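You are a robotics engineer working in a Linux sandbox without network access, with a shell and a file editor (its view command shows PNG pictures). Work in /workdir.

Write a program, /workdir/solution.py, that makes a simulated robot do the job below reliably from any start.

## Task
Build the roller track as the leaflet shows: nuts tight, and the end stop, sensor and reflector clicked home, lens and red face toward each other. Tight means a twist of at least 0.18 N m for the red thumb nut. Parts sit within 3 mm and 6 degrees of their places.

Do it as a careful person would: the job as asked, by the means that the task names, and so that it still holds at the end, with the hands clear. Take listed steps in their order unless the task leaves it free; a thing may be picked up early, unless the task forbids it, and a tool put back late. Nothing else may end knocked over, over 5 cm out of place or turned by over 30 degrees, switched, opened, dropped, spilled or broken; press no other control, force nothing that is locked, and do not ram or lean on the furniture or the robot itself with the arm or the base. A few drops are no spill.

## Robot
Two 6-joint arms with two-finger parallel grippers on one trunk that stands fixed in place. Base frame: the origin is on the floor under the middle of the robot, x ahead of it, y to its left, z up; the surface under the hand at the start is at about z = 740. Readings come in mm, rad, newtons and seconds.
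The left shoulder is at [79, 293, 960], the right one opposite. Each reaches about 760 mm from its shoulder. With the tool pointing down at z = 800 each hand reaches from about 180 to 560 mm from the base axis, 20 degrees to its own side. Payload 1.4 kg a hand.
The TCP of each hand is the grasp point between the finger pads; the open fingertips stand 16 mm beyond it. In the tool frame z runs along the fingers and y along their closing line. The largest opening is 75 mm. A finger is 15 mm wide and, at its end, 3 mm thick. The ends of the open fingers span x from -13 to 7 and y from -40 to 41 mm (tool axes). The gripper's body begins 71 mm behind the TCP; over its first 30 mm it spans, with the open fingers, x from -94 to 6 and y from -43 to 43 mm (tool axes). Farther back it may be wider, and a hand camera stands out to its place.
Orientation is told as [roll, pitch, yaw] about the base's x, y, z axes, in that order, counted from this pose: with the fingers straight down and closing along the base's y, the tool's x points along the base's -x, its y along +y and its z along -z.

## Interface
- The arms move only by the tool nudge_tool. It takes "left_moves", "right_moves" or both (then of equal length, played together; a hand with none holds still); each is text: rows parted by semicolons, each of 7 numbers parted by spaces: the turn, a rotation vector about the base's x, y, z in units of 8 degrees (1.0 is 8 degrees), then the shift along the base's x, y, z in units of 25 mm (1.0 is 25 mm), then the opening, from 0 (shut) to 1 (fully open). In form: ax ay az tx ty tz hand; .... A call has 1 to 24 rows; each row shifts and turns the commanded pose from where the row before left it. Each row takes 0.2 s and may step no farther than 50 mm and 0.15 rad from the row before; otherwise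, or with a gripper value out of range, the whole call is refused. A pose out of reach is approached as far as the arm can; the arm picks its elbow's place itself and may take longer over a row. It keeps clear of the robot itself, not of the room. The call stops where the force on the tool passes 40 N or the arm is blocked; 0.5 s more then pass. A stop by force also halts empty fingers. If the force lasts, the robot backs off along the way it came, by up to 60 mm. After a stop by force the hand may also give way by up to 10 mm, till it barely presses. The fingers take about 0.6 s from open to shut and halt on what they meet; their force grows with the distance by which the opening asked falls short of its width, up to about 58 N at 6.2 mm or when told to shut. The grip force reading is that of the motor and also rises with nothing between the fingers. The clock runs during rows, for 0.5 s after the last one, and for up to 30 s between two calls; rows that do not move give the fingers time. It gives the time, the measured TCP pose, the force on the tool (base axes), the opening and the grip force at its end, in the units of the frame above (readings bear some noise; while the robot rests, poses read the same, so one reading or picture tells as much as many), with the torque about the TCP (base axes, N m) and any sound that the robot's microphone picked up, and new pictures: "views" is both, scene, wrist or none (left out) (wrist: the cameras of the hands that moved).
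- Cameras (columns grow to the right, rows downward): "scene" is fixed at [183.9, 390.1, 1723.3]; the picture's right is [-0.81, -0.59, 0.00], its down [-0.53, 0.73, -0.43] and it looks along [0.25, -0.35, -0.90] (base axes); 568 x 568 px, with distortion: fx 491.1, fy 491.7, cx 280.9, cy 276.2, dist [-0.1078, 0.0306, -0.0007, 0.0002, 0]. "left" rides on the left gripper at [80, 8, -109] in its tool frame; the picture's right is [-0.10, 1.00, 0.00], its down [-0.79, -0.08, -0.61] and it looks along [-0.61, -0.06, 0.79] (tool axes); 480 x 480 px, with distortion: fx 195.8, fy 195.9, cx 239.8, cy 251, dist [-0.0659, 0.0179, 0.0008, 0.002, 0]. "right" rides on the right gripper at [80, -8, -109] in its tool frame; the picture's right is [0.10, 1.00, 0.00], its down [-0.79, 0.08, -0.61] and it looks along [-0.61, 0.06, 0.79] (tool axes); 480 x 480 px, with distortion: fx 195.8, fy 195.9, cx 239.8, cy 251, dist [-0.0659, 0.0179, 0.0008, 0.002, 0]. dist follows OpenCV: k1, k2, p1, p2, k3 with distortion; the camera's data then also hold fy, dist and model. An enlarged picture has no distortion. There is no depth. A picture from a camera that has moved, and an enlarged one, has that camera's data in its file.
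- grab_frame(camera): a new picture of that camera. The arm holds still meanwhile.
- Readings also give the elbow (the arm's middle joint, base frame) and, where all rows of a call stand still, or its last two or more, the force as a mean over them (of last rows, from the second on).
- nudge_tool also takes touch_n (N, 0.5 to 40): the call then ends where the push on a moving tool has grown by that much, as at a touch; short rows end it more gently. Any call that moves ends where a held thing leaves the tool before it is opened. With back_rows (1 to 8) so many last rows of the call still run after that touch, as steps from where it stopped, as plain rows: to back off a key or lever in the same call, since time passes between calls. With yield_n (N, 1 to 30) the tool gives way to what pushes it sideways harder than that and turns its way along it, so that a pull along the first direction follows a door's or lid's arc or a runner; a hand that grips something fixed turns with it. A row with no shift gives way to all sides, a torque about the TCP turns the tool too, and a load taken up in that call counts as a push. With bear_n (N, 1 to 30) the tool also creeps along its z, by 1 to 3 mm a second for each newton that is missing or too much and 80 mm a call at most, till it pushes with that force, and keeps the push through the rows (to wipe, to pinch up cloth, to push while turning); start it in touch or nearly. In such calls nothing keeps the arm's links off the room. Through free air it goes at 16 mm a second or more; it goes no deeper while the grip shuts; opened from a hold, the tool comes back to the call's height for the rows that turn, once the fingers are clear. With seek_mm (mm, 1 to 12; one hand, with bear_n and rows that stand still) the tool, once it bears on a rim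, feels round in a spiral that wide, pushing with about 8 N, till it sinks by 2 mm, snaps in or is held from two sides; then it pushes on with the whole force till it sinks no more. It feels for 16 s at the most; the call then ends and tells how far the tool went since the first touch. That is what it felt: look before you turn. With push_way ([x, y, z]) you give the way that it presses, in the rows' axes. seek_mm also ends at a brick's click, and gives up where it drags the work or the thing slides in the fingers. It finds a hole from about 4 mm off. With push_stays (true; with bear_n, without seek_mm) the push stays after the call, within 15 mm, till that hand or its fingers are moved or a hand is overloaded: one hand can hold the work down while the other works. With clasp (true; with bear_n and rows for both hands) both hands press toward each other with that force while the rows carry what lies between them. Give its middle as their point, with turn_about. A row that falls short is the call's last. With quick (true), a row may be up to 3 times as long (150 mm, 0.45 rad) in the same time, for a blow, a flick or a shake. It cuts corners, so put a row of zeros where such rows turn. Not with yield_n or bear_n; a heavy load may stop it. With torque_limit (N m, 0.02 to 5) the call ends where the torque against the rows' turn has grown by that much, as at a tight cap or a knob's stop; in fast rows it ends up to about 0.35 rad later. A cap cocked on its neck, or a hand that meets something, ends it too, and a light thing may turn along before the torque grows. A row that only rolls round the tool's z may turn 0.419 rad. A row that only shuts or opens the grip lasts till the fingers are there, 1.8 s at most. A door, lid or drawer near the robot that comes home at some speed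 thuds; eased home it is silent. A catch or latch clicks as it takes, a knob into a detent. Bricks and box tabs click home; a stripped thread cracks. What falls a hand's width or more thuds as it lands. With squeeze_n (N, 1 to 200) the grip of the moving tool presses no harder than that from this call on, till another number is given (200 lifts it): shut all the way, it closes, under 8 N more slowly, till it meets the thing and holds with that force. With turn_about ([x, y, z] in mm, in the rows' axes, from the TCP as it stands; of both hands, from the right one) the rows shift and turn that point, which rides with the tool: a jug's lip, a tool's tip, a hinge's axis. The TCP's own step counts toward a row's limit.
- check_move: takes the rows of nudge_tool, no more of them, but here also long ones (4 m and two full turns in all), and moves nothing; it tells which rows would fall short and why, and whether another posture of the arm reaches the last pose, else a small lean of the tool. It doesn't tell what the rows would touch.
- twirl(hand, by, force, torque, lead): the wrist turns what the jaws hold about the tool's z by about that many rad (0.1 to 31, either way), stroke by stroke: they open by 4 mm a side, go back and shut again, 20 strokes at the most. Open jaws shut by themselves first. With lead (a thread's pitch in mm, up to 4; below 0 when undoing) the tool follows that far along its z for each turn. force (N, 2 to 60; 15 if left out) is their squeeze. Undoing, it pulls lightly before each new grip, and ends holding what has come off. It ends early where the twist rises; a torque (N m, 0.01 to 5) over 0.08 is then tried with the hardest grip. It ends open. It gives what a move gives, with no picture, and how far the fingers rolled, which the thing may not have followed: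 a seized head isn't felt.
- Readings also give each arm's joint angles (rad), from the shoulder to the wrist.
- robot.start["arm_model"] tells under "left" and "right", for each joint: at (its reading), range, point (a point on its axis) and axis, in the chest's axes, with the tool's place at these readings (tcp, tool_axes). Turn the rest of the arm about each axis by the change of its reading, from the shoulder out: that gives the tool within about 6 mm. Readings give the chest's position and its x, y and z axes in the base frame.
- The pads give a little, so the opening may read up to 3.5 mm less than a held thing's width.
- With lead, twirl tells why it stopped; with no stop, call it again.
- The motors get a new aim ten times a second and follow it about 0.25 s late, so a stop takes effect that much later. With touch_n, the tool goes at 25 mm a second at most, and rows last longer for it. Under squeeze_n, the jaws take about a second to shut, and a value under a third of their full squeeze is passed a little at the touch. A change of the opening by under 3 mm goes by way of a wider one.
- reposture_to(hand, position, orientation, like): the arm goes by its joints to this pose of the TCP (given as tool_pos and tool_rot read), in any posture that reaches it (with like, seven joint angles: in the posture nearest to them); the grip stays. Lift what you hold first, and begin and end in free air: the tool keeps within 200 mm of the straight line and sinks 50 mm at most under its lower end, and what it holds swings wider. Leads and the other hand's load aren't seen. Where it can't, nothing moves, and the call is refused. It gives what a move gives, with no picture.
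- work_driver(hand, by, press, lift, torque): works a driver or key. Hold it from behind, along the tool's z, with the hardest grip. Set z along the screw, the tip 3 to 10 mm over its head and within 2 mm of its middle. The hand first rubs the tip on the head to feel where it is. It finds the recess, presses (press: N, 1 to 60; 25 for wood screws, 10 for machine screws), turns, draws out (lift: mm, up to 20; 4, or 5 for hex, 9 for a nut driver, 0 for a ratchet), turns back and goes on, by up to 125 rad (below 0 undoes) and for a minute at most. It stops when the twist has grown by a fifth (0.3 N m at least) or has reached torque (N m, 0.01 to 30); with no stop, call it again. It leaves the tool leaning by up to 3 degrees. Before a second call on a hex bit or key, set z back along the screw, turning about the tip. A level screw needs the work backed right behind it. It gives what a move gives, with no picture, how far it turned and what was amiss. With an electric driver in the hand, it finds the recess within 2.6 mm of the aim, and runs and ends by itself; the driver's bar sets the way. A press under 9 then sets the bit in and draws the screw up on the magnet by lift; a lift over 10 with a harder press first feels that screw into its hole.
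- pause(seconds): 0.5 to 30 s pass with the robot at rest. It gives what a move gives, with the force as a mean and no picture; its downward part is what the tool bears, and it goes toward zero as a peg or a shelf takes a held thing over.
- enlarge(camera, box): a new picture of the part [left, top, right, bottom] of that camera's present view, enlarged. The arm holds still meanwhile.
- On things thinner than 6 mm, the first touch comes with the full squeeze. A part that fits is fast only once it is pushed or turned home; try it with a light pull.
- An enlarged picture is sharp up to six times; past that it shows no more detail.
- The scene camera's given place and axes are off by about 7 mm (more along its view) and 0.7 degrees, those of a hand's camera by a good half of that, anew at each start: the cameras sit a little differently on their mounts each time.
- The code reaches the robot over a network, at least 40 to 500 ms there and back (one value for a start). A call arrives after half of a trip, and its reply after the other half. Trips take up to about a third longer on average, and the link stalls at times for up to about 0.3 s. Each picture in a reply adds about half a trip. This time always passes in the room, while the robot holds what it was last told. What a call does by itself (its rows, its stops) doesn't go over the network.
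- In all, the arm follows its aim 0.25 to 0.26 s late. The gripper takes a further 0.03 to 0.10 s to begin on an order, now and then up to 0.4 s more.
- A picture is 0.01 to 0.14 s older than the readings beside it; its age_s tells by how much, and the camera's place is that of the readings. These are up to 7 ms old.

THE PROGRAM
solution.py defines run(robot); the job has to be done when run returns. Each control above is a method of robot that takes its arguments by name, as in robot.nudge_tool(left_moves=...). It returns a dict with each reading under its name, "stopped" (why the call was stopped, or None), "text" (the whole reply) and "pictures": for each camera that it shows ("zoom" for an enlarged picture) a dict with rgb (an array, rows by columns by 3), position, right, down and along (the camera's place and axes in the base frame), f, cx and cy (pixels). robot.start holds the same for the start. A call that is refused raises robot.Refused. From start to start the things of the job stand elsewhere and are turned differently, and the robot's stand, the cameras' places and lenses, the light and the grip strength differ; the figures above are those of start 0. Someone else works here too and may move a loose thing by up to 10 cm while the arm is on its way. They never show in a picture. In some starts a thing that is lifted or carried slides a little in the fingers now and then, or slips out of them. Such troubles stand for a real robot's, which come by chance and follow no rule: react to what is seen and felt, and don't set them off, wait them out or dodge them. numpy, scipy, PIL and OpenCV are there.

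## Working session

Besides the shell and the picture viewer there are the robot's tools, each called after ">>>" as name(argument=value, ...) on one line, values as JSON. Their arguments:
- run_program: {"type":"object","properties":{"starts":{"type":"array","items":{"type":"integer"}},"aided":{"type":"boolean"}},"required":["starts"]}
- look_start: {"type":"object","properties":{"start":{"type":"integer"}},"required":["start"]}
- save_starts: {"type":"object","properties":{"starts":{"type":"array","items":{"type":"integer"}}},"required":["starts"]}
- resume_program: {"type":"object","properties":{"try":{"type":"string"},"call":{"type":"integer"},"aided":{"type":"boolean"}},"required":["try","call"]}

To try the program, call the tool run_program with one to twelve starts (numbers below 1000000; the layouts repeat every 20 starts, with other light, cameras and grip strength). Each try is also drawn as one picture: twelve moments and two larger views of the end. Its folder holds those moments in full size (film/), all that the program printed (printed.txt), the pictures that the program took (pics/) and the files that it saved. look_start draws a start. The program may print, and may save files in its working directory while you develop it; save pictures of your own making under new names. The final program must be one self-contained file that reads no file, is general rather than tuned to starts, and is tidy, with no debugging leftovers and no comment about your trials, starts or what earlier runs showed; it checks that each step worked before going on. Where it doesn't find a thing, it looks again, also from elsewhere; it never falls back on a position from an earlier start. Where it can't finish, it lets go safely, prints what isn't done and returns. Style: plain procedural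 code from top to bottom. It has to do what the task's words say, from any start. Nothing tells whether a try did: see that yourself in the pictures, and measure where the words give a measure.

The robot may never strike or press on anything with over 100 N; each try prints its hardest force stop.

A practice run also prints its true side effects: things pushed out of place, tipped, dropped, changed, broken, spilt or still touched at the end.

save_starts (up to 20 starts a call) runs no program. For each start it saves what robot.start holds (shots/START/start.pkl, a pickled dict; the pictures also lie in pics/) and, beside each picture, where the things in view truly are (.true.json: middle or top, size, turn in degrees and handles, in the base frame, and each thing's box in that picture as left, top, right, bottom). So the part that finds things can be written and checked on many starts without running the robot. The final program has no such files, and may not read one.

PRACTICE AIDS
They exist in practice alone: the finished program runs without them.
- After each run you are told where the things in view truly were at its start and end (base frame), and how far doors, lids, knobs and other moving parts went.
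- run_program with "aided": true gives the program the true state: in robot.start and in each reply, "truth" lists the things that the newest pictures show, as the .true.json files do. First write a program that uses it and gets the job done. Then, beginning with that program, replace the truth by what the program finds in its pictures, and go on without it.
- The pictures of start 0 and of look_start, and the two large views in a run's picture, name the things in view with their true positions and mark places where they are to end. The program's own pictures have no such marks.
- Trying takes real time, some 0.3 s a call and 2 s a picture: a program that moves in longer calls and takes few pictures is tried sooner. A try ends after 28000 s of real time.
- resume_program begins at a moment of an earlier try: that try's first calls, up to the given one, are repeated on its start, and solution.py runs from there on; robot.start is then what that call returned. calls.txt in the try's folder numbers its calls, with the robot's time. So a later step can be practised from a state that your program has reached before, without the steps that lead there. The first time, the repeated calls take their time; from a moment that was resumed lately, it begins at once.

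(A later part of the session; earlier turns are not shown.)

```bash
cd /workdir && cat src/e_belief.py
```

```text
# ---------------------------------------------------------------- what the robot believes

# frames: for each name its parent, its pose there, its model and its six places in the covariance.
# A hand's pose follows from the joint readings, their backlash, steady offsets and a passing wobble.
frames, arms, session = {}, {}, {}
BACKLASH = np.array([35, 10, 8, 8, 10, 12]) * 1e-4
WOBBLE = 0.0028
VIEWS_KEPT = 16
LYING = (4, 4, 0.1, 0.001, 0.001, 0.04)
SLIDING = np.array([0.7, 0.03, 1, 0.0005, 0.02, 0.0005])
SEATED = (0.5, 0.5, 0.15, 0.001, 0.001, 0.003)
RANGE_ERROR = 0.015


def camera_mount(hand):
    return shift(80, 8 * SIDE[hand], -109) @ rot_z(5.71 * SIDE[hand]) @ rot_y(-37.7) @ rot_z(90)


def new_slot(sigmas):
    size = len(session['cov'])
    session['cov'] = np.pad(session['cov'], (0, 6))
    session['cov'][size:, size:] = np.diag(np.square(sigmas))
    return slice(size, size + 6)


def put(name, parent, pose, sigmas, model=None):
    """Enters a thing, or enters it anew, with errors of its own."""
    if name not in frames:
        frames[name] = {'slot': new_slot(sigmas), 'model': None}
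    frames[name].update(parent=parent, pose=pose, model=model or frames[name]['model'])
    slot = frames[name]['slot']
    session['cov'][slot] = session['cov'][:, slot] = 0
    doubt(name, sigmas)


def doubt(name, sigmas):
    slot = arms[name]['wobble slot'] if name in HANDS else frames[name]['slot']
    session['cov'][slot, slot] += np.diag(np.square(np.broadcast_to(sigmas, 6)))


def true_joints(hand):
    arm = arms[hand]
    return arm['read'] - arm['play'] * arm['backlash'] + arm['offsets'] + arm['wobble']


def where(name):
    if name is None:
        return np.eye(4)
    return forward(name, true_joints(name)) if name in HANDS else where(frames[name]['parent']) @ frames[name]['pose']


def relative(name, base):
    return inverse(where(base)) @ where(name)


def carried(slopes, start, end):
    """How a nudge of the pose start moves the pose end that rides on it."""
    return np.vstack([slopes[:3] + np.cross(slopes[3:].T, end[:3, 3] - start[:3, 3]).T, slopes[3:]])


def in_axes(T):
    return np.kron(np.eye(2), T[:3, :3])


def slopes_of(name):
    """How each error in the covariance nudges a frame."""
    slopes = np.zeros((6, len(session['cov'])))
    if name in HANDS:
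        arm, J = arms[name], jacobian(name, true_joints(name))[1]
        slopes[:, arm['offsets slot']], slopes[:, arm['wobble slot']], slopes[:, arm['backlash slot']] = J, J, -J * arm['play']
    elif name is not None:
        parent = frames[name]['parent']
        slopes = carried(slopes_of(parent), where(parent), where(name))
        slopes[:, frames[name]['slot']] += in_axes(where(parent))
    return slopes


def relative_slopes(name, base):
    return in_axes(where(base)).T @ (slopes_of(name) - carried(slopes_of(base), where(base), where(name)))


def sigmas_of(name, base='table'):
    slopes = relative_slopes(name, base)
    return np.sqrt(np.abs(np.diag(slopes @ session['cov'] @ slopes.T)))


def tie(name, parent, source=None):
    """Lets a frame ride on a parent, from where it (or source) is now and with the errors of that."""
    slopes, slot = relative_slopes(source or name, parent), frames[name]['slot']
    cross = slopes @ session['cov']
    own = cross @ slopes.T
    frames[name].update(pose=relative(source or name, parent), parent=parent)
    session['cov'][slot], session['cov'][:, slot] = cross, cross.T
    session['cov'][slot, slot] = own


def confine(name, pose, free):
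    """Sets a frame to this pose, but for those of its six freedoms that are marked free."""
    slot = frames[name]['slot']
    frames[name]['pose'] = nudged(pose, gap(frames[name]['pose'], pose) * free)
    session['cov'][slot] *= np.array(free)[:, None]
    session['cov'][:, slot] *= free


def absorb(slopes, information, pull):
    """The Kalman step for a measurement in information form."""
    cross = session['cov'] @ slopes.T
    gain = cross @ np.linalg.inv(np.eye(6) + information @ slopes @ cross)
    change = gain @ pull
    cov = session['cov'] - gain @ information @ cross.T
    session['cov'] = (cov + cov.T) / 2
    for frame in frames.values():
        frame['pose'] = nudged(frame['pose'], change[frame['slot']])
    for arm in arms.values():
        for error in ('offsets', 'wobble', 'backlash'):
            arm[error] = arm[error] + change[arm[error + ' slot']]


def read_joints(reply, hand):
    T = shift(*reply[hand + '_tool_pos'])
    T[:3, :3] = Rotation.from_euler('xyz', reply[hand + '_tool_rot']).as_matrix()
    return joints_for(hand, T @ TOOL_DOWN)


def take_readings(reply):
    for sound in re.findall(r'snap|click|pop', str(reply.get('heard', ''))):
        session['clicked'] = sound != 'pop'
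    for hand, arm in arms.items():
        step = read_joints(reply, hand) - arm['read']
        arm['read'] = arm['read'] + step
        arm['play'] = np.clip(arm['play'] + step / np.maximum(arm['backlash'], 0.001), -1, 1)
        arm['width'] = reply[hand + '_gripper_width']
        arm['force'] = np.array(reply[hand + '_wrist_force'])
        arm['twist'] = reply[hand + '_wrist_torque'][2]
        keep, slot = np.exp(-np.abs(step).sum() / 0.8), arm['wobble slot']
        arm['wobble'] = keep * arm['wobble']
        session['cov'][slot] *= keep
        session['cov'][:, slot] *= keep
        doubt(hand, np.hypot(WOBBLE * np.sqrt(1 - keep ** 2), np.clip(np.abs(step), 0.0003, 0.001)))
    return reply


def begin(robot):
    frames.clear()
    session.update(robot=robot, cov=np.zeros((0, 0)), casts={}, lenses={}, views=0, fitted={}, faced=set(), clicked=False, turned={})
    put('table', None, shift(0, 0, TABLE - 1), (0, 0, 3, 0, 0, 0), table_model([(200, -900), (200, 900), (1200, -900), (1200, 900)]))
    for hand in HANDS:
        q = read_joints(robot.start, hand)
        arms[hand] = {'read': q, 'aim': q, 'opening': 75.0, 'holds': None, 'astray': False, 'loaded': False, 'weight': 0.0,
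                      'way': np.zeros(6), 'sag': np.zeros(6), 'stick': STICTION, 'push': np.zeros(6),
                      'play': np.zeros(6), 'offsets': np.zeros(6), 'wobble': np.zeros(6),
                      'backlash': BACKLASH, 'backlash slot': new_slot(0.6 * BACKLASH),
                      'offsets slot': new_slot([0.015, 0.015, 0.015, 0.045, 0.045, 0.045]), 'wobble slot': new_slot([WOBBLE] * 6)}
        put(hand + ' camera', hand, camera_mount(hand), (3.5, 3.5, 3.5, 0.005, 0.005, 0.005))
    take_readings(robot.start)


# ---------------------------------------------------------------- looking

def things(kind=''):
    return [name for name, frame in frames.items() if frame['model'] and name != 'table' and name.startswith(kind)]


def arm_bodies(hand, q, with_links=True):
    """Models and poses of the parts of an arm that can hide things."""
    T, points = chain(hand, q)[:2]
    links = new_model()
    for a, b in (*zip(points[1:4], points[2:5]), apply(T, [(90, 0, -100), (-44, 0, -150)])) if with_links else ():
        add_tube(links, a, b, 45, HAND, rings=(), sides=False)
    return [(hand_model(arms[hand]['width']), T), (links, np.eye(4))]


def view_from(hand, picture):
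    """A view of a picture that a hand's camera has just taken; the place of the camera becomes a frame of its own."""
    view = make_view(picture, session['casts'][hand])
    session['views'] += 1
    frame = f"view {session['views'] % VIEWS_KEPT}"
    put(frame, None, np.eye(4), np.zeros(6))
    tie(frame, None, hand + ' camera')
    to_camera = inverse(where(frame))
    view.update(hand=hand, frame=frame,
                bodies=[(model, to_camera @ T) for side in HANDS for model, T in arm_bodies(side, true_joints(side), side != hand)])
    return view


def snap(hand):
    picture = session['robot'].grab_frame(camera=hand)['pictures'][hand]
    if hand not in session['casts']:
        session['casts'][hand] = colour_cast(picture)
    view = view_from(hand, picture)
    session['lenses'][hand] = {'frame': hand + ' camera', **{key: view[key] for key in ('f', 'centre', 'dist', 'size')}}
    return view


def pixels_of(view, name, points):
    """Where a view shows points of a frame; those behind the camera are left out."""
    seen = apply(relative(name, view['frame']), points)
    return project(view, seen[seen[:, 2] > 0.3 * np.linalg.norm(seen, axis=1)])


def zoom(hand, name, margin=12):
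    """An enlarged view of a thing, or None if it is out of the camera's sight."""
    lens = session['lenses'][hand]
    pixels = pixels_of(lens, name, frames[name]['model']['points'])
    pixels = pixels[inside(lens, pixels)]
    if not len(pixels):
        return None
    half = np.clip(np.ptp(pixels, axis=0).max() / 2 + margin, 40, 200)
    middle = np.clip((pixels.min(0) + pixels.max(0)) / 2, half, lens['size'] - half)
    box = [int(round(v)) for v in (*(middle - half), *(middle + half))]
    return view_from(hand, session['robot'].enlarge(camera=hand, box=box)['pictures']['zoom'])


def surroundings(view, name):
    """What else the view shows.  Fingers that hold the thing are given by their true outline."""
    to_camera, holder = inverse(where(view['frame'])), frames[name]['parent']
    bodies = [(frames[thing]['model'], to_camera @ where(thing)) for thing in things() + ['table'] if thing != name]
    if holder in HANDS and holder != view['hand']:
        return bodies + [(gripper_model(arms[holder]['width']), to_camera @ where(holder))] + view['bodies'][2 * (holder == 'left'):][:2]
    return bodies + view['bodies']


def try_fit(view, name, model=None, others=None, slack=0.0):
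    """Fits a thing in a view, without believing the result yet; slack (mm) widens the search."""
    guess, slopes = relative(name, view['frame']), relative_slopes(name, view['frame'])
    pixel = np.linalg.norm(guess[:3, 3]) / view['f'][0]
    search = 2 * slopes @ session['cov'] @ slopes.T + np.diag(np.repeat([0.5 * pixel, 0.002], 3) ** 2)
    if slack:
        loose = slopes[:, frames[name]['slot']] * slack * play_of(name)
        search += loose @ loose.T
    fit = fit_model(view, model or frames[name]['model'], guess, search, surroundings(view, name) if others is None else others)
    move = gap(fit['pose'], guess)
    errors = np.diag(np.repeat([0.05 + 0.1 * pixel, 0.0007], 3) ** 2)
    errors[:3, :3] += RANGE_ERROR ** 2 * np.outer(fit['middle'], fit['middle'])
    soften = np.linalg.inv(np.eye(6) + fit['information'] @ errors)
    return {**fit, 'information': soften @ fit['information'], 'pull': soften @ (fit['information'] + np.linalg.inv(search)) @ move,
            'surprise': move @ np.linalg.solve(search, move), 'merit': fit['share'] + fit['support'], 'slack': slack}


def play_of(name):
    """The ways in which a thing may have shifted, for each mm."""
    parent = frames[name]['parent']
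    return SLIDING if parent in HANDS else np.array([1, 1, 0, 0, 0, 0.004]) if parent == 'table' else np.repeat([1, 0.004], 3)


def measure(view, name, blame=None, slacks=(4, 10)):
    """Fits a thing in a view and takes the result over.  None: not in sight; False: not where expected.

    A surprise is laid on the thing, or on the frame blame."""
    fixed = name in session['fitted']
    if fixed:
        put(name, 'plate', session['fitted'][name], SEATED)
    fit = try_fit(view, name)
    for slack in () if frames[name]['parent'] == 'plate' else slacks:
        if fit['count'] >= 10 and fit['merit'] < 1.45:
            wider = try_fit(view, name, slack=slack)
            fit = wider if wider['merit'] > fit['merit'] + 0.2 and wider['count'] > 0.6 * fit['count'] else fit
    note('fit', view, name, fit)
    if fit['count'] < 10:
        return None
    if fit['share'] < 0.6 or fit['support'] < 0.3 or (fixed and fit['surprise'] > 20):
        return False
    if fit['surprise'] > 20 or fit['slack']:
        doubt(blame or name, (fit['slack'] + np.sqrt(fit['surprise'] / 10)) * play_of(name))
    absorb(relative_slopes(name, view['frame']), fit['information'], fit['pull'])
    return True


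def likeness(view, model, T, colour):
    """How well the head of a post at the pose T in the camera's frame tells where this colour shows and where not: 1 at best."""
    outline = project(view, apply(T, model['points'][model['points'][:, 2] > NECK]))
    low, high = np.maximum(outline.min(0), 0), np.minimum(outline.max(0), view['size'] - 1)
    pixels = np.stack(np.meshgrid(*np.linspace(low, high, 60).T), -1).reshape(-1, 2)
    directions = rays(view, pixels)
    depth, shown, _, owner = cast_rays(directions, [(model, T)] + view['bodies'])
    head = (owner == 0) & (shown != MARK) & (apply(inverse(T), directions * depth[:, None])[:, 2] > NECK)
    wrong = np.abs(lookup(view['maps'][colour], pixels[None])[0] - (shown == colour))
    return 1 - sum(wrong[group].sum() / (group.sum() + 40) for group in (head & (shown == colour), head & (shown != colour)))


def measure_fingers(view):
    """Ties the camera to the fingers that it sees."""
    hand = view['hand']
    fit = try_fit(view, hand, finger_model(arms[hand]['width']), [])
    if fit['share'] > 0.7:
        absorb(relative_slopes(hand, view['frame']), fit['information'], fit['pull'])
```

```bash
cd /workdir && cat src/f_motion.py
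```

```text
# ---------------------------------------------------------------- moving

STICTION = np.array([5, 14, 10, 7, 8, 8]) * 1e-3
STIFFNESS = np.array([80, 80, 80, 10, 10, 10]) * 1e3
SCATTER = np.array([25, 40, 40, 30, 25, 30]) * 1e-4
JOINT_STEP = np.array([0.09, 0.08, 0.09, 0.12, 0.12, 0.4])
TRAVEL_HEIGHT = 125.0


class Trouble(Exception):
    """A step did not work out."""


def tool_pose(position, heading=0.0, pitch=0.0, roll=0.0):
    """Fingers down, then leaning forward by pitch, with forward turned to heading."""
    return shift(*position) @ rot_z(heading) @ rot_y(-pitch) @ rot_z(roll) @ TOOL_DOWN


def strain(hand, T):
    """How awkward a tool pose (or each of a stack) is for an arm: about 0 to 3, infinite where out of reach."""
    q = joints_for(hand, T) - arms[hand]['offsets']
    base, elbow, yaw = q[..., 0], q[..., 2], q[..., 4]
    spare = np.minimum(q - JOINT_LOW, JOINT_HIGH - q)[..., [1, 3, 4, 5]].min(-1)
    off_trunk = T[..., 0, 3] - 190 * T[..., 0, 2] - 235 + 0.6 * np.maximum(T[..., 2, 3] - 790, 0)
    cost = 2 * ramp(elbow, 1.1, 0.45) ** 2 + ramp(elbow, 2.2, 2.8) + ramp(spare, 0.3, 0.06) + 0.3 * np.abs(yaw - np.pi / 2)
    cost = cost + ramp(base, 0.7, 1.25) + ramp(off_trunk, 35, 0)
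    return np.where((elbow < 0.45) | (elbow > 2.8) | (spare < 0.06) | (np.abs(base) > 1.25) | (off_trunk < 0), np.inf, cost)


def toward_shoulder(hand, T):
    return unit(np.array([60, 300 * SIDE[hand], T[2, 3]]) - T[:3, 3])


def raised(hand, T, height):
    """The tool pose T lifted, and drawn in, leant or rolled back as far as the arm's reach demands."""
    back, unroll = toward_shoulder(hand, T), SIDE[hand] * np.sign(joints_for(hand, T)[5])
    for step in range(30):
        for lean, roll in ((0, 0), (step, 0), (step, step)):
            pose = nudged(T, np.r_[height * UP + 5 * step * back, 0.01 * lean * np.cross(UP, back)]) @ rot_z(roll * unroll)
            if strain(hand, pose) < 2.6 + 0.05 * step:
                return pose
    return shift(*height * (UP + back)) @ T


def line(hand, start, goal):
    """Joint angles along a straight line of the tool."""
    d = gap(goal, start)
    count = int(np.linalg.norm(d[:3]) / 8 + np.linalg.norm(d[3:]) / 0.05) + 1
    return [joints_for(hand, nudged(start, d * k / count)) for k in range(1, count + 1)]


def paced(hand, path, speed, rate):
    """The path from the present joints on, cut into rows that the arm can follow; speed and rate are in mm and rad a row."""
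    corners = np.array([true_joints(hand), *path])
    fine = np.vstack([np.linspace(a, b, int(np.abs(b - a).max() / 0.03) + 1, endpoint=False)
                      for a, b in zip(corners, corners[1:])] + [corners[-1]])
    poses = [forward(hand, q) for q in fine]
    steps = np.array([gap(b, a) for a, b in zip(poses, poses[1:])])
    slow = np.where(fine[1:, 2] < 0.9, 0.6, 1)
    cost = np.max([np.linalg.norm(steps[:, :3], axis=1) / speed, np.linalg.norm(steps[:, 3:], axis=1) / rate,
                   np.abs(np.diff(fine, axis=0) / JOINT_STEP).max(1) / slow], axis=0)
    clock = np.r_[0, np.cumsum(cost + 1e-9)]
    count = int(clock[-1]) + 1 + (clock[-1] > 0.5) + (clock[-1] > 3)
    shares = np.minimum(np.minimum(np.arange(1, count + 1) * 0.5, np.arange(count, 0, -1) * 0.4), 1)
    times = np.cumsum(shares) / shares.sum() * clock[-1]
    return np.stack([np.interp(times, clock, fine[:, j]) for j in range(6)], 1)


def weight_lead(hand, q):
    return arms[hand]['weight'] * jacobian(hand, q)[1][2] / STIFFNESS


def aims_for(hand, rows, push):
    """The commands that take the true joints through these rows, against stiction and backlash, and build up a push."""
    arm, aims = arms[hand], []
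    moved_to, aim = true_joints(hand), arm['aim'] - arm['push']
    for k, q in enumerate(rows, 1):
        moving = np.abs(q - moved_to) > 0.0006
        arm['way'] = np.where(moving, np.sign(q - moved_to), 0 if arm['loaded'] else arm['way'])
        fresh = q - arm['offsets'] - arm['wobble'] + arm['sag'] + weight_lead(hand, q)
        fresh += np.where(moving, arm['way'] * (arm['stick'] + arm['backlash']), arm['play'] * arm['backlash'])
        aim = np.where(moving | arm['loaded'], fresh, aim)
        moved_to, arm['loaded'] = np.where(moving, q, moved_to), False
        aims.append(aim + arm['push'] + (push - arm['push']) * k / len(rows))
    arm['push'] = push
    return aims


def rows_for(hand, aims, opening=None, quick=False):
    arm, rows = arms[hand], []
    opening = arm['opening'] if opening is None else opening
    for aim in aims:
        aim = np.clip(aim, JOINT_LOW + [0, 0, 0.12, 0, 0, 0], JOINT_HIGH)
        d = gap(forward(hand, aim), forward(hand, arm['aim']))
        parts = int(max(np.linalg.norm(d[:3]) / 49, np.linalg.norm(d[3:]) / (0.44 if quick else 0.148))) + 1
        rows += [np.r_[np.degrees(d[3:]) / 8 / parts, d[:3] / 25 / parts, opening / 75]] * parts
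        arm['aim'] = aim
    return rows


def lose_aim(hand):
    """The robot has shifted its command by itself, to about where the tool is."""
    arms[hand].update(aim=arms[hand]['read'], push=np.zeros(6), astray=True)


def restate_aim(hand):
    """Gives the command outright, which rows cannot do."""
    q = arms[hand]['aim']
    T = forward(hand, q) @ TOOL_DOWN
    try:
        reply = take_readings(session['robot'].reposture_to(hand=hand, position=T[:3, 3].tolist(), like=np.insert(q, 2, 0).tolist(),
                                                            orientation=Rotation.from_matrix(T[:3, :3]).as_euler('xyz').tolist()))
    except session['robot'].Refused:
        return
    arms[hand]['astray'] = False
    if reply['stopped']:
        lose_aim(hand)


def take_back(hand, rows):
    """These rows were not played after all."""
    T = forward(hand, arms[hand]['aim'])
    for row in rows[::-1]:
        T = nudged(T, -np.r_[25 * row[3:6], np.radians(8 * row[:3])])
    arms[hand].update(aim=joints_for(hand, T), astray=True, loaded=True)


def play(rows, **options):
    """Sends rows for one hand or both."""
    count = max(len(r) for r in rows.values())
    rows = {hand: r + [np.r_[np.zeros(6), r[-1][6]]] * (count - len(r)) for hand, r in rows.items()}
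    for first in range(0, count, 24):
        texts = {hand + '_moves': ';'.join(' '.join(f'{v:.5f}' for v in row) for row in r[first:first + 24])
                 for hand, r in rows.items()}
        try:
            reply = take_readings(session['robot'].nudge_tool(**texts, **options))
        except session['robot'].Refused as refusal:
            for hand in rows:
                take_back(hand, rows[hand][first:])
            raise Trouble(f'a move was refused: {refusal}') from None
        short = re.search(r'out of reach.*?row (\d+)', reply['text'])
        for hand in rows:
            arms[hand]['opening'] = 75 * rows[hand][0][6]
            if reply['stopped']:
                lose_aim(hand)
            elif short:
                take_back(hand, rows[hand][first + int(short[1]) - 1:])
        if short or reply['stopped']:
            raise Trouble('the arm did not get there: ' + (reply['stopped'] or short[0]))


def learn_lag(hand, before, goal):
    """Learns from an arrival in free air how far each joint stays behind its command."""
    arm = arms[hand]
    if arm['astray'] or np.linalg.norm(gap(where(hand), forward(hand, goal)).reshape(2, 3), axis=1) @ (1, 100) > 9:
        arm.update(aim=arm['aim'] - arm['sag'], sag=np.zeros(6))
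        restate_aim(hand)
        return
    short = np.clip(goal - true_joints(hand), -0.015, 0.015) * (np.abs(goal - before) > 0.0006)
    arm['sag'] = np.clip(arm['sag'] + (0.25 + 0.4 * ramp(np.abs(goal - before).sum(), 0.1, 1)) * short, -0.02, 0.02)
    arm['stick'] = np.clip(arm['stick'] + 0.15 * short * arm['way'], 0.3 * STICTION, 2.5 * STICTION)


def follow(paths, speed=36, opening=None, pushes=None, rate=0.11):
    """Takes hands along joint paths.  Where they touch something, pushes gives what each joint is to lead by."""
    rows, before, quick = {}, {}, rate > 0.14
    for hand, path in paths.items():
        before[hand] = true_joints(hand)
        aims = aims_for(hand, paced(hand, path, speed, rate), pushes[hand] if pushes else np.zeros(6))
        rows[hand] = rows_for(hand, aims + aims[-1:], opening, quick)
        arms[hand]['loaded'] = bool(pushes)
    play(rows, **({'quick': True} if quick else {}))
    for hand, path in paths.items():
        note('arrive', hand, before[hand], path[-1], pushes)
        if not pushes:
            learn_lag(hand, before[hand], path[-1])


def push_for(hand, force, point=None):
    """What the joints have to lead by for the tool to push with this force at a point."""
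    T, J = jacobian(hand, true_joints(hand))
    lever = np.zeros(3) if point is None else point - T[:3, 3]
    return J.T @ np.r_[force, np.cross(lever, force)] / STIFFNESS


def slide(hand, goal, speed=12, force=None, point=None):
    follow({hand: line(hand, where(hand), goal)}, speed, pushes=None if force is None else {hand: push_for(hand, force, point)})


def settle(hand, goal, points, tolerance, upright=0.4, tries=4):
    """Brings points that ride on the tool to where the tool pose goal has them.  Tells whether they are there.

    A joint that breaks loose overshoots a little, so as few joints are moved as will do."""
    weights = np.r_[1, 1, upright, 25, 25, 25]
    for attempt in range(tries + 1):
        q = true_joints(hand)
        T, J = jacobian(hand, q)
        misses = np.array([weights * gap(goal @ shift(*point), T @ shift(*point)) for point in points])
        close = np.linalg.norm(misses, axis=1).max() < tolerance
        if close or attempt == tries:
            return close
        slopes, best = np.vstack([weights[:, None] * carried(J, T, T @ shift(*point)) for point in points]), np.inf
        for chosen in list(product((0, 1), repeat=6))[1:]:
            A = slopes * chosen
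            step = np.linalg.solve(A.T @ A + 100 * np.eye(6), A.T @ misses.ravel())
            expected = np.sum((misses.ravel() - A @ step) ** 2) + np.sum((A * SCATTER) ** 2)
            if expected < best and np.abs(step) @ chosen > 0.0007:
                best, aim = expected, q + step
        follow({hand: [aim]}, 12)


def relax(hands):
    follow({hand: [true_joints(hand)] for hand in hands}, pushes={hand: np.zeros(6) for hand in hands})


def set_fingers(openings, **options):
    play({hand: rows_for(hand, [arms[hand]['aim']] * 2, opening) for hand, opening in openings.items()}, **options)


def out_of(T, length):
    """The tool pose T drawn upward in the plane of the pads."""
    return shift(*length * unit(UP - T[2, 1] * T[:3, 1])) @ T


def at_travel_height(hand, T):
    points = [(0, 0, 18), (95, 0, -94), (95, 0, -124)]
    if arms[hand]['holds']:
        points = np.vstack([points, apply(relative(arms[hand]['holds'], hand), frames[arms[hand]['holds']]['model']['points'])])
    return raised(hand, T, max(0, TABLE + TRAVEL_HEIGHT - apply(T, points)[:, 2].min()))


def route(hand, goal):
    """A path to a tool pose: straight if that is close by, else up, across and down."""
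    now = where(hand)
    d = gap(goal, now)
    if np.linalg.norm(d[:2]) < 25 and np.abs(joints_for(hand, goal) - true_joints(hand))[4:].max() < 0.25:
        return line(hand, now, goal)
    top = at_travel_height(hand, goal)
    return line(hand, now, at_travel_height(hand, now)) + [joints_for(hand, top)] + line(hand, top, goal)


def rest_pose(hand):
    return tool_pose((300, 450 * SIDE[hand], 960), 20 * SIDE[hand], 10)


def stand_aside(hand):
    if np.linalg.norm(gap(rest_pose(hand), where(hand))[:3]) > 40:
        follow({hand: route(hand, rest_pose(hand))})


def other(hand):
    return HANDS[hand == 'left']


def skeleton(hand, q):
    """Points along an arm and through its hand."""
    T, joints = chain(hand, q)[:2]
    corners = np.vstack([joints[2:5], apply(T, [(-44, 0, -90), (0, 0, 0), (80, 0, -109)])])
    return np.vstack([np.linspace(a, b, 7) for a, b in zip(corners, corners[1:])])


def travel(hand, goal, opening=None):
    stand_aside(other(hand))
    follow({hand: route(hand, goal)}, opening=opening)


def reach_of(hand, point):
    return np.hypot(point[0] - 60, point[1] - 300 * SIDE[hand])


def reach_to(point):
    return min(reach_of(hand, point) for hand in HANDS)


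def camera_poses(hand, target, dips, distances):
    """Places of a hand's camera, and its tool poses in free air, from which the target shows above the fingertips."""
    poses = np.array([tool_pose(target - distance * (rot_z(heading) @ rot_y(dip))[:3, 0], heading, 90 - dip, roll)
                      for heading in range(0, 360, 15) for dip in dips for distance in distances for roll in (0, 45, -45)])
    eyes, poses = poses[:, :3, 3], poses @ rot_y(12) @ shift(-80, 0, 109)
    usable = (poses[:, 2, 3] > TABLE + TRAVEL_HEIGHT + 18) & (eyes[:, 0] > 200) & (strain(hand, poses) < 1.5)
    return eyes[usable], poses[usable]


def viewpoints(target, count):
    """The nearer hand, and tool poses from which it looks down on the target from different sides."""
    hand = min(HANDS, key=lambda hand: reach_of(hand, target) + 200 * bool(arms[hand]['holds']))
    eyes, poses = camera_poses(hand, target, (30, 38, 46, 55, 65, 78), (290, 350, 430, 520))
    ways, apart, chosen = unit(eyes - target), 0.7, []
    merits = ways[:, 2] - np.linalg.norm(eyes - target, axis=1) / 900 - 0.2 * strain(hand, poses)
    for _ in range(count if len(poses) else 0):
        chosen.append(np.argmax(merits + 1.5 * apart))
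        apart = np.minimum(apart, np.linalg.norm(ways - ways[chosen[-1]], axis=1))
    return hand, poses[chosen]
```

```bash
cd /workdir && cat src/g_survey.py
```

```text
# ---------------------------------------------------------------- finding things

MAP_X, MAP_Y, MAP_CELL = np.arange(240, 1000, 2.5), np.arange(-760, 760, 2.5), 2.5
SURVEY = ((372, 270, 1075, 0, 20, 0), (400, 190, 980, -40, 5, -25), (450, 170, 920, -5, 30, -50), (350, 180, 930, -25, 30, 25),
          (480, 290, 960, -25, 0, -70), (460, 380, 980, -10, 25, 30), (380, 440, 990, 5, 15, -15))


# For each kind: the colours and the height of its top, that top's size, and the turns to try.
KINDS = {'plate': ((GREY,), 12, (339, 215), (0, 180)),
         'holder': ((WOOD,), 6, (190, 70), (0, 180)),
         'cradle': ((WOOD, ORANGE, GREY), 20, (256, 124), (0,)),
         'rail': ((BLUE,), 22, (280, 18), (0,)),
         'strip': ((YELLOW,), 8, (280, 17), (0,)),
         'nut': ((RED,), 10, (24, 24), (0,)),
         'steel': ((GREY,), 9, (104, 16), (0,)),
         'orange': ((ORANGE,), 9, (104, 18), (0,)),
         'stop': ((BLACK,), 50, (50, 10), (0,)),
         'reflector': ((BLACK, RED), 66, (23, 12), (0, 180)),
         'sensor': ((YELLOW,), 66, (22, 22), (0, 30, 60))}
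ROLLERS = ('steel', 'orange')
MODELS = {'plate': plate_model(), 'holder': holder_model(), 'cradle': cradle_model(), 'rail': rail_model(),
          'strip': strip_model(), 'nut': nut_model(), 'sensor': sensor_model(), 'stop': stop_model(),
          'reflector': reflector_model(), 'steel': roller_model(GREY), 'orange': roller_model(ORANGE)}
LOOSE = ('rail 1', 'rail 2', 'strip 1', 'strip 2', 'sensor', 'nut 1', 'nut 2', 'nut 3', 'nut 4')


def kind_of(name):
    return name.split()[0]


def riders(name):
    return [thing for thing in things() if frames[thing]['parent'] == name]


def unhidden(view):
    """A mask of the pixels that no arm hides."""
    if 'unhidden' not in view:
        grid = np.stack(np.meshgrid(*(np.arange(2, size, 5) for size in view['size'])), -1)
        hidden = cast_rays(rays(view, grid).reshape(-1, 3), view['bodies'])[3].reshape(grid.shape[:2]) >= 0
        view['unhidden'] = cv2.resize(1 - cv2.dilate(hidden.astype(np.uint8), np.ones((3, 3))), tuple(view['size'].tolist()))
    return view['unhidden']


def unexplained(view, colours):
    """A mask of the pixels that show neither an arm nor a known thing of these colours."""
    mask = unhidden(view).copy()
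    for thing in things():
        pixels = pixels_of(view, thing, frames[thing]['model']['points'][::3])
        sought = frames[thing]['parent'] in ('cradle', 'holder') and not frames[frames[thing]['parent']]['model']
        if len(pixels) and frames[thing]['model']['colours'] & set(colours) and not sought:
            outline = cv2.convexHull(np.round(pixels).astype(np.int32))
            cv2.fillConvexPoly(mask, outline, 0)
            cv2.polylines(mask, [outline], True, 0, 5)
    return mask.astype(np.float32)


def top_view(views, colours, height):
    """A map of how much the views agree to see these colours at a height above the table."""
    cells = np.stack([*np.meshgrid(MAP_X[::4], MAP_Y[::4], indexing='ij'), np.zeros((len(MAP_X) // 4, len(MAP_Y) // 4))], -1)
    cells += (1.5 * MAP_CELL, 1.5 * MAP_CELL, where('table')[2, 3] + height)
    total, weights = 0, 0
    for view in views:
        camera = where(view['frame'])
        seen = apply(inverse(camera), cells)
        pixels = project(view, seen)
        usable = inside(view, pixels, 2) & (seen[..., 2] > 0.4 * np.linalg.norm(seen, axis=2))
        sharpness = ((camera[2, 3] - cells[..., 2]) / (seen ** 2).sum(2) * 300) ** 2
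        weight = cv2.erode(usable.astype(np.uint8), np.ones((3, 3))) * np.minimum(sharpness, 0.6)
        weight, pixels = (cv2.resize(a.astype(np.float32), None, fx=4, fy=4) for a in (weight, pixels))
        weight = weight * lookup(unexplained(view, colours), pixels)
        total = total + weight * lookup(view['maps'][list(colours)].max(0), pixels)
        weights = weights + weight
    return total / (weights + 0.02)


def map_cells(T, length, width):
    """The cells of the map within a rectangle round the pose T."""
    x, y = MAP_X[:, None] - T[0, 3], MAP_Y[None] - T[1, 3]
    return (np.abs(x * T[0, 0] + y * T[1, 0]) < length / 2) & (np.abs(x * T[0, 1] + y * T[1, 1]) < width / 2)


def best_rectangle(image, length, width, rim):
    """The score and pose of the rectangle that is fullest inside and emptiest round its rim."""
    best = 0.0, np.eye(4)
    half = int(np.hypot(length / 2 + rim, width / 2 + rim) / MAP_CELL) + 1
    x, y = MAP_CELL * np.mgrid[-half:half + 1, -half:half + 1]
    for yaw in np.arange(0, 180, 3 if length > 5 * width else 6 if length > width else 180):
        c, s = rot_z(yaw)[:2, 0]
        outside = np.maximum(np.abs(x * c + y * s) - length / 2, np.abs(y * c - x * s) - width / 2)
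        core, ring = ramp(outside, 1.5, -1.5), (outside > 2) & (outside < rim)
        score = cv2.filter2D(image, -1, (core / core.sum() - ring / ring.sum()).astype(np.float32), borderType=cv2.BORDER_CONSTANT)
        i, j = np.unravel_index(score.argmax(), score.shape)
        if score[i, j] > best[0]:
            best = score[i, j], shift(MAP_X[i], MAP_Y[j]) @ rot_z(yaw)
    return best


def best_views(views, name, count):
    """Those views that show a thing largest."""
    points, sizes = frames[name]['model']['points'][::5], []
    for view in views:
        pixels = pixels_of(view, name, points)
        pixels = pixels[inside(view, pixels)]
        shown = lookup(unhidden(view), pixels[None]).sum() / len(points) if len(pixels) else 0
        eye = where(view['frame'])[:3, 3] - where(name)[:3, 3]
        sizes.append(shown * eye[2] / (eye @ eye))
    return [views[k] for k in np.argsort(sizes)[::-1][:count] if sizes[k] > max(sizes) / count]


def agreement(views, names):
    """How much of the things' outlines their best views confirm."""
    fits = [try_fit(view, name) for name in names for view in best_views(views, name, 3)]
    return sum(fit['share'] * fit['count'] for fit in fits) / (5 + sum(fit['count'] for fit in fits))


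def lay(name, pose):
    """Enters a thing as lying on the table, roughly at this pose."""
    put(name, 'table', pose, LYING, MODELS[kind_of(name)])
    if name == 'plate':
        doubt(name, (15, 15, 0, 0, 0, 0.06))
    if name == 'sensor':
        doubt(name, (0, 0, 3, 0, 0, 0.2))
    if name == 'holder' and 'stop' not in frames:
        put('stop', name, shift(65, 0, 6) @ rot_z(90), (0.5, 0.5, 0.3, 0.02, 0.02, 0.02), MODELS['stop'])
        put('reflector', name, shift(-70, 0, 6) @ rot_z(-90), (0.5, 0.5, 0.3, 0.02, 0.02, 0.04), MODELS['reflector'])


def find(name, views, near=None):
    """Looks for a thing on the table, anywhere or near a place, and measures it in the views."""
    colours, height, (length, width), turns = KINDS[kind_of(name)]
    if name in frames:
        frames[name]['model'] = None
    image = top_view(views, colours, height)
    if near is not None:
        image *= map_cells(near, length + 260, length + 260)
    note('map', name, image)
    for _ in range(3):
        score, pose = best_rectangle(image, length, width, 8 + width / 6)
        if score < 0.15:
            break
        pose, scores = shift(0, 0, height * (kind_of(name) in ROLLERS)) @ pose, []
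        for turn in turns:
            lay(name, pose @ rot_z(turn))
            scores.append(agreement(views, [name] + riders(name)))
        note('candidate', name, score, pose, scores)
        if max(scores) > 0.5:
            lay(name, pose @ rot_z(turns[np.argmax(scores)]))
            for thing in [name] + riders(name):
                for view in best_views(views, thing, 14 if thing == 'plate' else 6):
                    measure(view, thing, view['frame'])
            return True
        frames[name]['model'] = None
        image *= ~map_cells(pose, length, width + 10)
    return False


def find_rollers(views):
    """Tells the rollers in the cradle by their colour."""
    orange = top_view(views, (ORANGE,), 22)
    poses = [shift(x, 0, 20.3) @ rot_z(90) for x in CRADLE_NOTCHES]
    order = np.argsort([-orange[map_cells(where('cradle') @ pose, 80, 10)].mean() for pose in poses])
    names = ['orange 1', 'orange 2'] + [f'steel {k}' for k in range(1, 6)]
    for name, notch in zip(names, order):
        put(name, 'cradle', poses[notch], (0.6, 2, 0.2, 0.003, 0.001, 0.01), MODELS[kind_of(name)])
    for name in names:
        for view in best_views(views, name, 2):
            measure(view, name, view['frame'])


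def find_table(views):
    green = cv2.morphologyEx((top_view(views, (GREEN,), 0) > 0.6).astype(np.uint8), cv2.MORPH_OPEN, np.ones((7, 7)))
    outline = max(cv2.findContours(green, cv2.RETR_EXTERNAL, cv2.CHAIN_APPROX_SIMPLE)[0], key=cv2.contourArea)
    frames['table']['model'] = table_model(cv2.boxPoints(cv2.minAreaRect(outline))[:, ::-1] * MAP_CELL + (MAP_X[0], MAP_Y[0]))


def survey(hands=HANDS, aside=0):
    """Views of the whole table."""
    views = []
    for x, y, z, heading, pitch, roll in SURVEY:
        follow({hand: route(hand, tool_pose((x - aside, (y + aside) * SIDE[hand], z), heading * SIDE[hand], pitch + aside / 3,
                                            roll * SIDE[hand])) for hand in hands})
        views += [snap(hand) for hand in hands]
    return views


def overview(target):
    """Views of a place from several sides."""
    hand, poses = viewpoints(target, 3)
    views = []
    for pose in poses:
        travel(hand, pose)
        views.append(snap(hand))
    return views


def find_everything():
    for aside in (0, 30):
        views = survey(HANDS, aside)
        for view in views[:4]:
            measure_fingers(view)
        if 'plate' in things() or find('plate', views):
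            find_table(views)
            for name in ('holder', 'cradle') + LOOSE:
                if name not in things() and find(name, views) and name == 'cradle':
                    find_rollers(views)
        missing = [name for name in ('plate', 'holder', 'cradle') + LOOSE if name not in things()]
        if not missing:
            return
    raise Trouble('not found: ' + ', '.join(missing))
```

```bash
cd /workdir && cat src/h_plan.py
```

```text
# ---------------------------------------------------------------- planning grips and places

def clearance(model, points):
    """About the least distance from the points to a model; below zero inside it."""
    least = 1e3
    for solid in model['solids']:
        near = points[((points - solid['centre']) ** 2).sum(1) < (solid['reach'] + 45) ** 2]
        if len(near) and 'planes' in solid:
            least = min(least, (near @ solid['planes'][:, :3].T + solid['planes'][:, 3]).max(1).min())
        elif len(near):
            along = (near - solid['centre']) @ solid['axis']
            out = np.linalg.norm(near - solid['centre'] - along[:, None] * solid['axis'], axis=1)
            least = min(least, np.maximum(np.abs(along) - solid['half'], out - solid['radius']).min())
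    return least


def room(model, T, but=()):
    """How near a model at the pose T comes to each thing round it."""
    points, gaps = apply(T, model['points'][::4]), {}
    for name in things():
        if name not in but:
            pose, shape = where(name), frames[name]['model']
            theirs = apply(pose, shape['points'][::4])
            if np.all(theirs.min(0) < points.max(0) + 45) and np.all(theirs.max(0) > points.min(0) - 45):
                gaps[name] = min(clearance(shape, apply(inverse(pose), points)), clearance(model, apply(inverse(T), theirs)))
    return gaps


def hand_room(T, opening, but, lift=90):
    """How near the hand comes to each thing on its way down to the tool pose T."""
    model = gripper_model(opening)
    gaps = {'table': apply(T, model['points'])[:, 2].min() - where('table')[2, 3]}
    for height in np.arange(0, lift + 1, 30):
        for name, distance in room(model, out_of(T, height), but).items():
            gaps[name] = min(distance, gaps.get(name, 1e3))
    return gaps


def make_grip(point, turn, pitch, back, width, final=False, cost=0.0, spare=6):
    """A way to hold a thing at a point of it, which lies by back beyond the TCP."""
    pose = shift(*point) @ rot_z(turn) @ rot_y(-pitch) @ TOOL_DOWN @ shift(0, 0, -back)
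    return {'taken': pose, 'held': pose, 'pitch': pitch, 'width': width, 'opening': width + 2 * spare,
            'loose': width + 2 * spare, 'final': final, 'cost': cost + (pitch / 50) ** 2}


def bar_grips(height, back, offset):
    """Across a rail or strip; the final ones leave a hole in sight of the hand's camera."""
    grips = [make_grip((-offset * way, 0, height), 90 - 90 * way, pitch, back, 16, True) for way in (1, -1) for pitch in range(0, 41, 10)]
    return grips + [make_grip((x, 0, height), turn, pitch, back, 16, cost=0.5 + abs(x) / 40)
                    for x in (0, 30, -30, 60, -60) for turn in (0, 180) for pitch in (0, 15, 30, 40, 50)]


def rail_grips():
    """Rails that are too far to take across are fetched by a tooth, with the fingers in its notches."""
    return bar_grips(22, 6, 30) + [make_grip((x, 0, 32), turn, pitch, 13, 25.8, cost=1 + abs(x) / 40, spare=1.3)
                                   for x in NOTCHES[1:] - 16 for turn in (90, -90) for pitch in (*range(0, 61, 5), 63, 66)]


def strip_grips():
    """A strip that is just too far is taken with the hand leaning a little; it turns flat to the pads."""
    grips = bar_grips(8, 12, 48)
    bases = [grip for grip in grips if grip['final'] and grip['pitch'] <= 20]
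    bases += [make_grip((x, 0, 8), turn, pitch, 12, 16, cost=2) for x in (0, 90, -90) for turn in (0, 180) for pitch in (0, 15)]
    for grip, lean in product(bases, (-13, -7, 7, 13)):
        held = shift(0, 0, abs(lean) / 9) @ grip['held']
        grips.append({**grip, 'held': held, 'taken': shift(0, 0, 8) @ rot_x(lean) @ shift(0, 0, -8) @ held, 'opening': 25,
                      'cost': grip['cost'] + abs(lean) / 4})
    return grips


def nut_grips():
    return [make_grip((0, 0, 9.5), turn, pitch, 11, 25.4, pitch <= 30) for turn in range(0, 360, 15) for pitch in (0, 15, 30, 40, 47, 52)]


def roller_grips():
    """A roller is round, so the hand may lean aside by more when it sets it down than when it takes it."""
    grips = [make_grip((0, 0, 0), turn, pitch, 7, 18, True, spare=3.5) for turn in (0, 180) for pitch in (0, 10, 20, 30)]
    return [{**grip, 'taken': rot_x(before) @ grip['held'], 'held': rot_x(after) @ grip['held'], 'loose': 22.5,
             'cost': grip['cost'] + (before / 25) ** 2 + (after / 30) ** 2}
            for grip in grips for before in (0, 15, -15) for after in range(-30, 31, 10)]


def post_grips(point, widths, skews=(0,)):
    """Round the head of a standing thing, whose widths across the ways of closing are given; it turns flat to the pads."""
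    grips = [make_grip(point, turn, pitch, 6, width, pitch <= 30, spare=7) for turn, width in widths.items()
             for pitch in (0, 10, 20, 30, 45, 55, 65, 72)]
    return [{**grip, 'taken': rot_z(skew) @ grip['held'], 'opening': grip['opening'] + abs(skew) / 4, 'cost': grip['cost'] + abs(skew) / 10}
            for grip in grips for skew in skews]


GRIPS = {'rail': rail_grips(), 'strip': strip_grips(), 'nut': nut_grips(), 'steel': roller_grips(), 'orange': roller_grips(),
         'sensor': post_grips((0, 0, 66), {0: 20, 180: 20, 90: 22.8, -90: 22.8}, (0, 15, -15, 30, -30)),
         'reflector': post_grips((0.5, 0, 68), {0: 22.8, 180: 22.8, 90: 10.7, -90: 10.7}),
         'stop': post_grips((0, 0, 48), {0: 8, 180: 8})}


def hold_costs(hand, poses, grips, how, lift=25):
    """For each pose of a thing and each grip, how awkward it is to have the thing 'taken' or 'held' there and above."""
    tools = np.array(poses)[:, None] @ np.array([grip[how] for grip in grips])
    return np.maximum(strain(hand, tools), strain(hand, shift(0, 0, lift) @ tools)) + [grip['cost'] / 2 for grip in grips]


def holdable(name, pose, grip, how):
    return min(hand_room(pose @ grip[how], grip['opening' if how == 'taken' else 'loose'], [name]).values()) > 0.5


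def holds(name, poses, grips, how, lift, most):
    """Ways to hold a thing at any of these poses, as (cost, hand, grip): the best first, and at most so many of a pitch."""
    options = []
    for hand in HANDS:
        costs = hold_costs(hand, poses, grips, how, lift)
        options += [(costs[:, k].min(), hand, grip, poses[costs[:, k].argmin()]) for k, grip in enumerate(grips)]
    found = []
    for cost, hand, grip, pose in sorted(options, key=lambda option: option[0]):
        alike = sum(option[1] == hand and option[2]['pitch'] == grip['pitch'] for option in found)
        if cost < np.inf and alike < most and holdable(name, pose, grip, how):
            found.append((cost, hand, grip))
    return found


def final_grips(name):
    return [grip for grip in GRIPS[kind_of(name)] if grip['final']]


def direct_plan(name, endings, pose, limit=np.inf):
    """The hand and grip that take a thing from this pose straight to one of the endings, or None."""
    firsts = np.array([hold_costs(hand, [pose], [grip], 'taken')[0, 0] for _, hand, grip in endings])
    for k in np.argsort(firsts + [2 * ending[0] for ending in endings]):
        if firsts[k] < limit and holdable(name, pose, endings[k][2], 'taken'):
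            return endings[k][1:]
    return None


def on_the_table(model, pose, margin=20):
    points = apply(inverse(where('table')) @ pose, model['points'][::4]) * (1, 1, 0) - (0, 0, 15)
    planes = frames['table']['model']['solids'][0]['planes']
    return (points @ planes[:, :3].T + planes[:, 3])[:, np.abs(planes[:, 2]) < 0.5].max() < -margin


def spots(name):
    """Poses in which a thing might be set down."""
    level, turns = where('table')[2, 3], range(0, 360, 15)
    level += 9 * (kind_of(name) in ROLLERS)
    poses = [shift(x, y, level) @ rot_z(turn) for x in range(310, 620, 20) for y in range(-560, 561, 20) for turn in turns]
    if kind_of(name) == 'rail':
        poses += [where('plate') @ shift(-5, y, PLATE_TOP) @ rot_z(turn) for y in (0, 15, -15) for turn in (0, 180)]
    strips = [thing for thing in session['fitted'] if kind_of(thing) == 'strip']
    if kind_of(name) == 'nut' and len(strips) == 2:
        poses += [where(strip) @ shift(x, 0, STRIP_HEIGHT) @ rot_z(turn) for strip in strips for x in range(-80, 81, 20) for turn in turns]
    return np.array(poses)


def free_spot(name, pose, keep_out):
    """Whether a thing can lie at this pose, well clear of others and of the spaces keep_out."""
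    model = frames[name]['model']
    if any(clearance(space, apply(pose, model['points'][::4])) < 30 for space in keep_out):
        return False
    if pose[2, 3] > where('table')[2, 3] + 10:
        return min(room(model, shift(0, 0, 20) @ pose, [name]).values(), default=1e3) > 12
    return on_the_table(model, pose) and min(room(model, pose, [name]).values(), default=1e3) > 22


def best_spot(name, beginnings, endings, keep_out=()):
    """The hand, grip and spot to set a thing down with one of the beginnings, so that one of the endings can take it up."""
    poses, firsts, seconds = spots(name), [], []
    for options, costs, how in ((beginnings, firsts, 'held'), (endings, seconds, 'taken')):
        costs += [cost + hold_costs(hand, poses, [grip], how)[:, 0] for cost, hand, grip in options]
    firsts, seconds = np.array(firsts), np.array(seconds)
    totals = firsts.min(0) + seconds.min(0) + np.linalg.norm(poses[:, :3, 3] - where(name)[:3, 3], axis=1) / 400
    tested = {}
    for k in np.argsort(totals)[:np.isfinite(totals).sum()]:
        key = (*poses[k, :3, 3], round(yaw_of(poses[k])) % 180 if kind_of(name) in ('rail', 'strip') else 0)
        if key not in tested:
            tested[key] = free_spot(name, poses[k], keep_out)
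        _, hand, grip = beginnings[firsts[:, k].argmin()]
        if tested[key] and holdable(name, poses[k], grip, 'held') and holdable(name, poses[k], endings[seconds[:, k].argmin()][2], 'taken'):
            return hand, grip, poses[k]
    return None


def lookouts(hand, tool, bodies, targets):
    """Poses of the other hand from which its camera sees the targets across the view of this hand's camera, the best first."""
    eyes, poses = camera_poses(other(hand), targets.mean(0), (22, 28, 34, 42, 50, 62), (280, 330, 380, 440))
    scores = 0
    for target in targets:
        shown = [cast_rays(unit(eyes - point), [(model, shift(*-point) @ T) for model, T in bodies])[3] < 0
                 for point in target + np.array([(0, 0, -8), (0, 0, -4), (15, 0, 0), (-15, 0, 0), (0, 15, 0), (0, -15, 0)])]
        across = np.linalg.norm(np.cross(unit(eyes - target), unit(apply(tool, (80, 0, -109)) - target)), axis=1)
        scores = scores + np.sqrt(np.mean(shown, axis=0) * 300 / np.linalg.norm(eyes - target, axis=1)) * across / len(targets)
    return poses[np.argsort(0.08 * strain(other(hand), poses) - scores)]


def swept(name, goal, margin=0):
    """A model, in the base frame, of the space that a thing passes through as it slides to the pose goal."""
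    model, points = new_model(), frames[name]['model']['points']
    model['points'] = np.vstack([apply(T, points) for T in (where(name), goal)])
    outline = model['points'][ConvexHull(model['points'][:, :2]).vertices, :2]
    outline += margin * unit(outline - outline.mean(0))
    add_hull(model, [(x, y, TABLE + z) for x, y in outline for z in (-20, 100)], GREY)
    return model


def movable(names):
    return all(name in LOOSE and name not in session['fitted'] for name in names)


def hindering(tool, name):
    """What shut fingertips at a thing would meet besides it."""
    return [thing for thing, distance in hand_room(tool, 0, [name], 30).items() if distance < (0.5 if thing == 'table' else 4)]


def drag_plans(name):
    """Ways to draw a far thing nearer with shut fingertips, the best first, as (hand, tool pose, way).

    A strip is hooked from behind.  A nut is pressed on its top, and so is a rail, which has to go aslant lest it tips."""
    pose, plans = where(name), []
    for hand in HANDS:
        inward = toward_shoulder(hand, pose)
        across = pose[:3, 1] * np.sign(pose[:3, 1] @ inward)
        if kind_of(name) == 'strip':
            ways, back, tip = [across], across, 6 * UP - 13 * across
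        elif kind_of(name) == 'rail':
            ways, back, tip = [unit(across + 1.7 * sign * pose[:3, 0]) for sign in (1, -1)], inward, (RAIL_HEIGHT + 2) * UP - 4 * across + 12 * pose[:3, 0]
        else:
            ways, back, tip = [rot_z(turn)[:3, :3] @ inward for turn in range(-45, 46, 15)], inward, (NUT_HEIGHT + 2) * UP - 3 * inward
        for roll in both(90):
            tools = [tool_pose(pose[:3, 3] + tip, np.degrees(np.arctan2(-back[1], -back[0])), pitch, roll) @ shift(0, 0, -16)
                     for pitch in range(8, 72, 3)]
            costs = strain(hand, np.array(tools)) + (np.arange(8, 72, 3) / 50) ** 2
            usable = [k for k in np.nonzero(costs < np.inf)[0][:7] if movable(hindering(tools[k], name))]
            for k in {*usable[:1], *sorted(usable, key=lambda k: costs[k])[:1]}:
                plans += [(costs[k] - 2 * way @ inward, hand, tools[k], way) for way in ways]
    return [plan[1:] for plan in sorted(plans, key=lambda plan: plan[0])]
```

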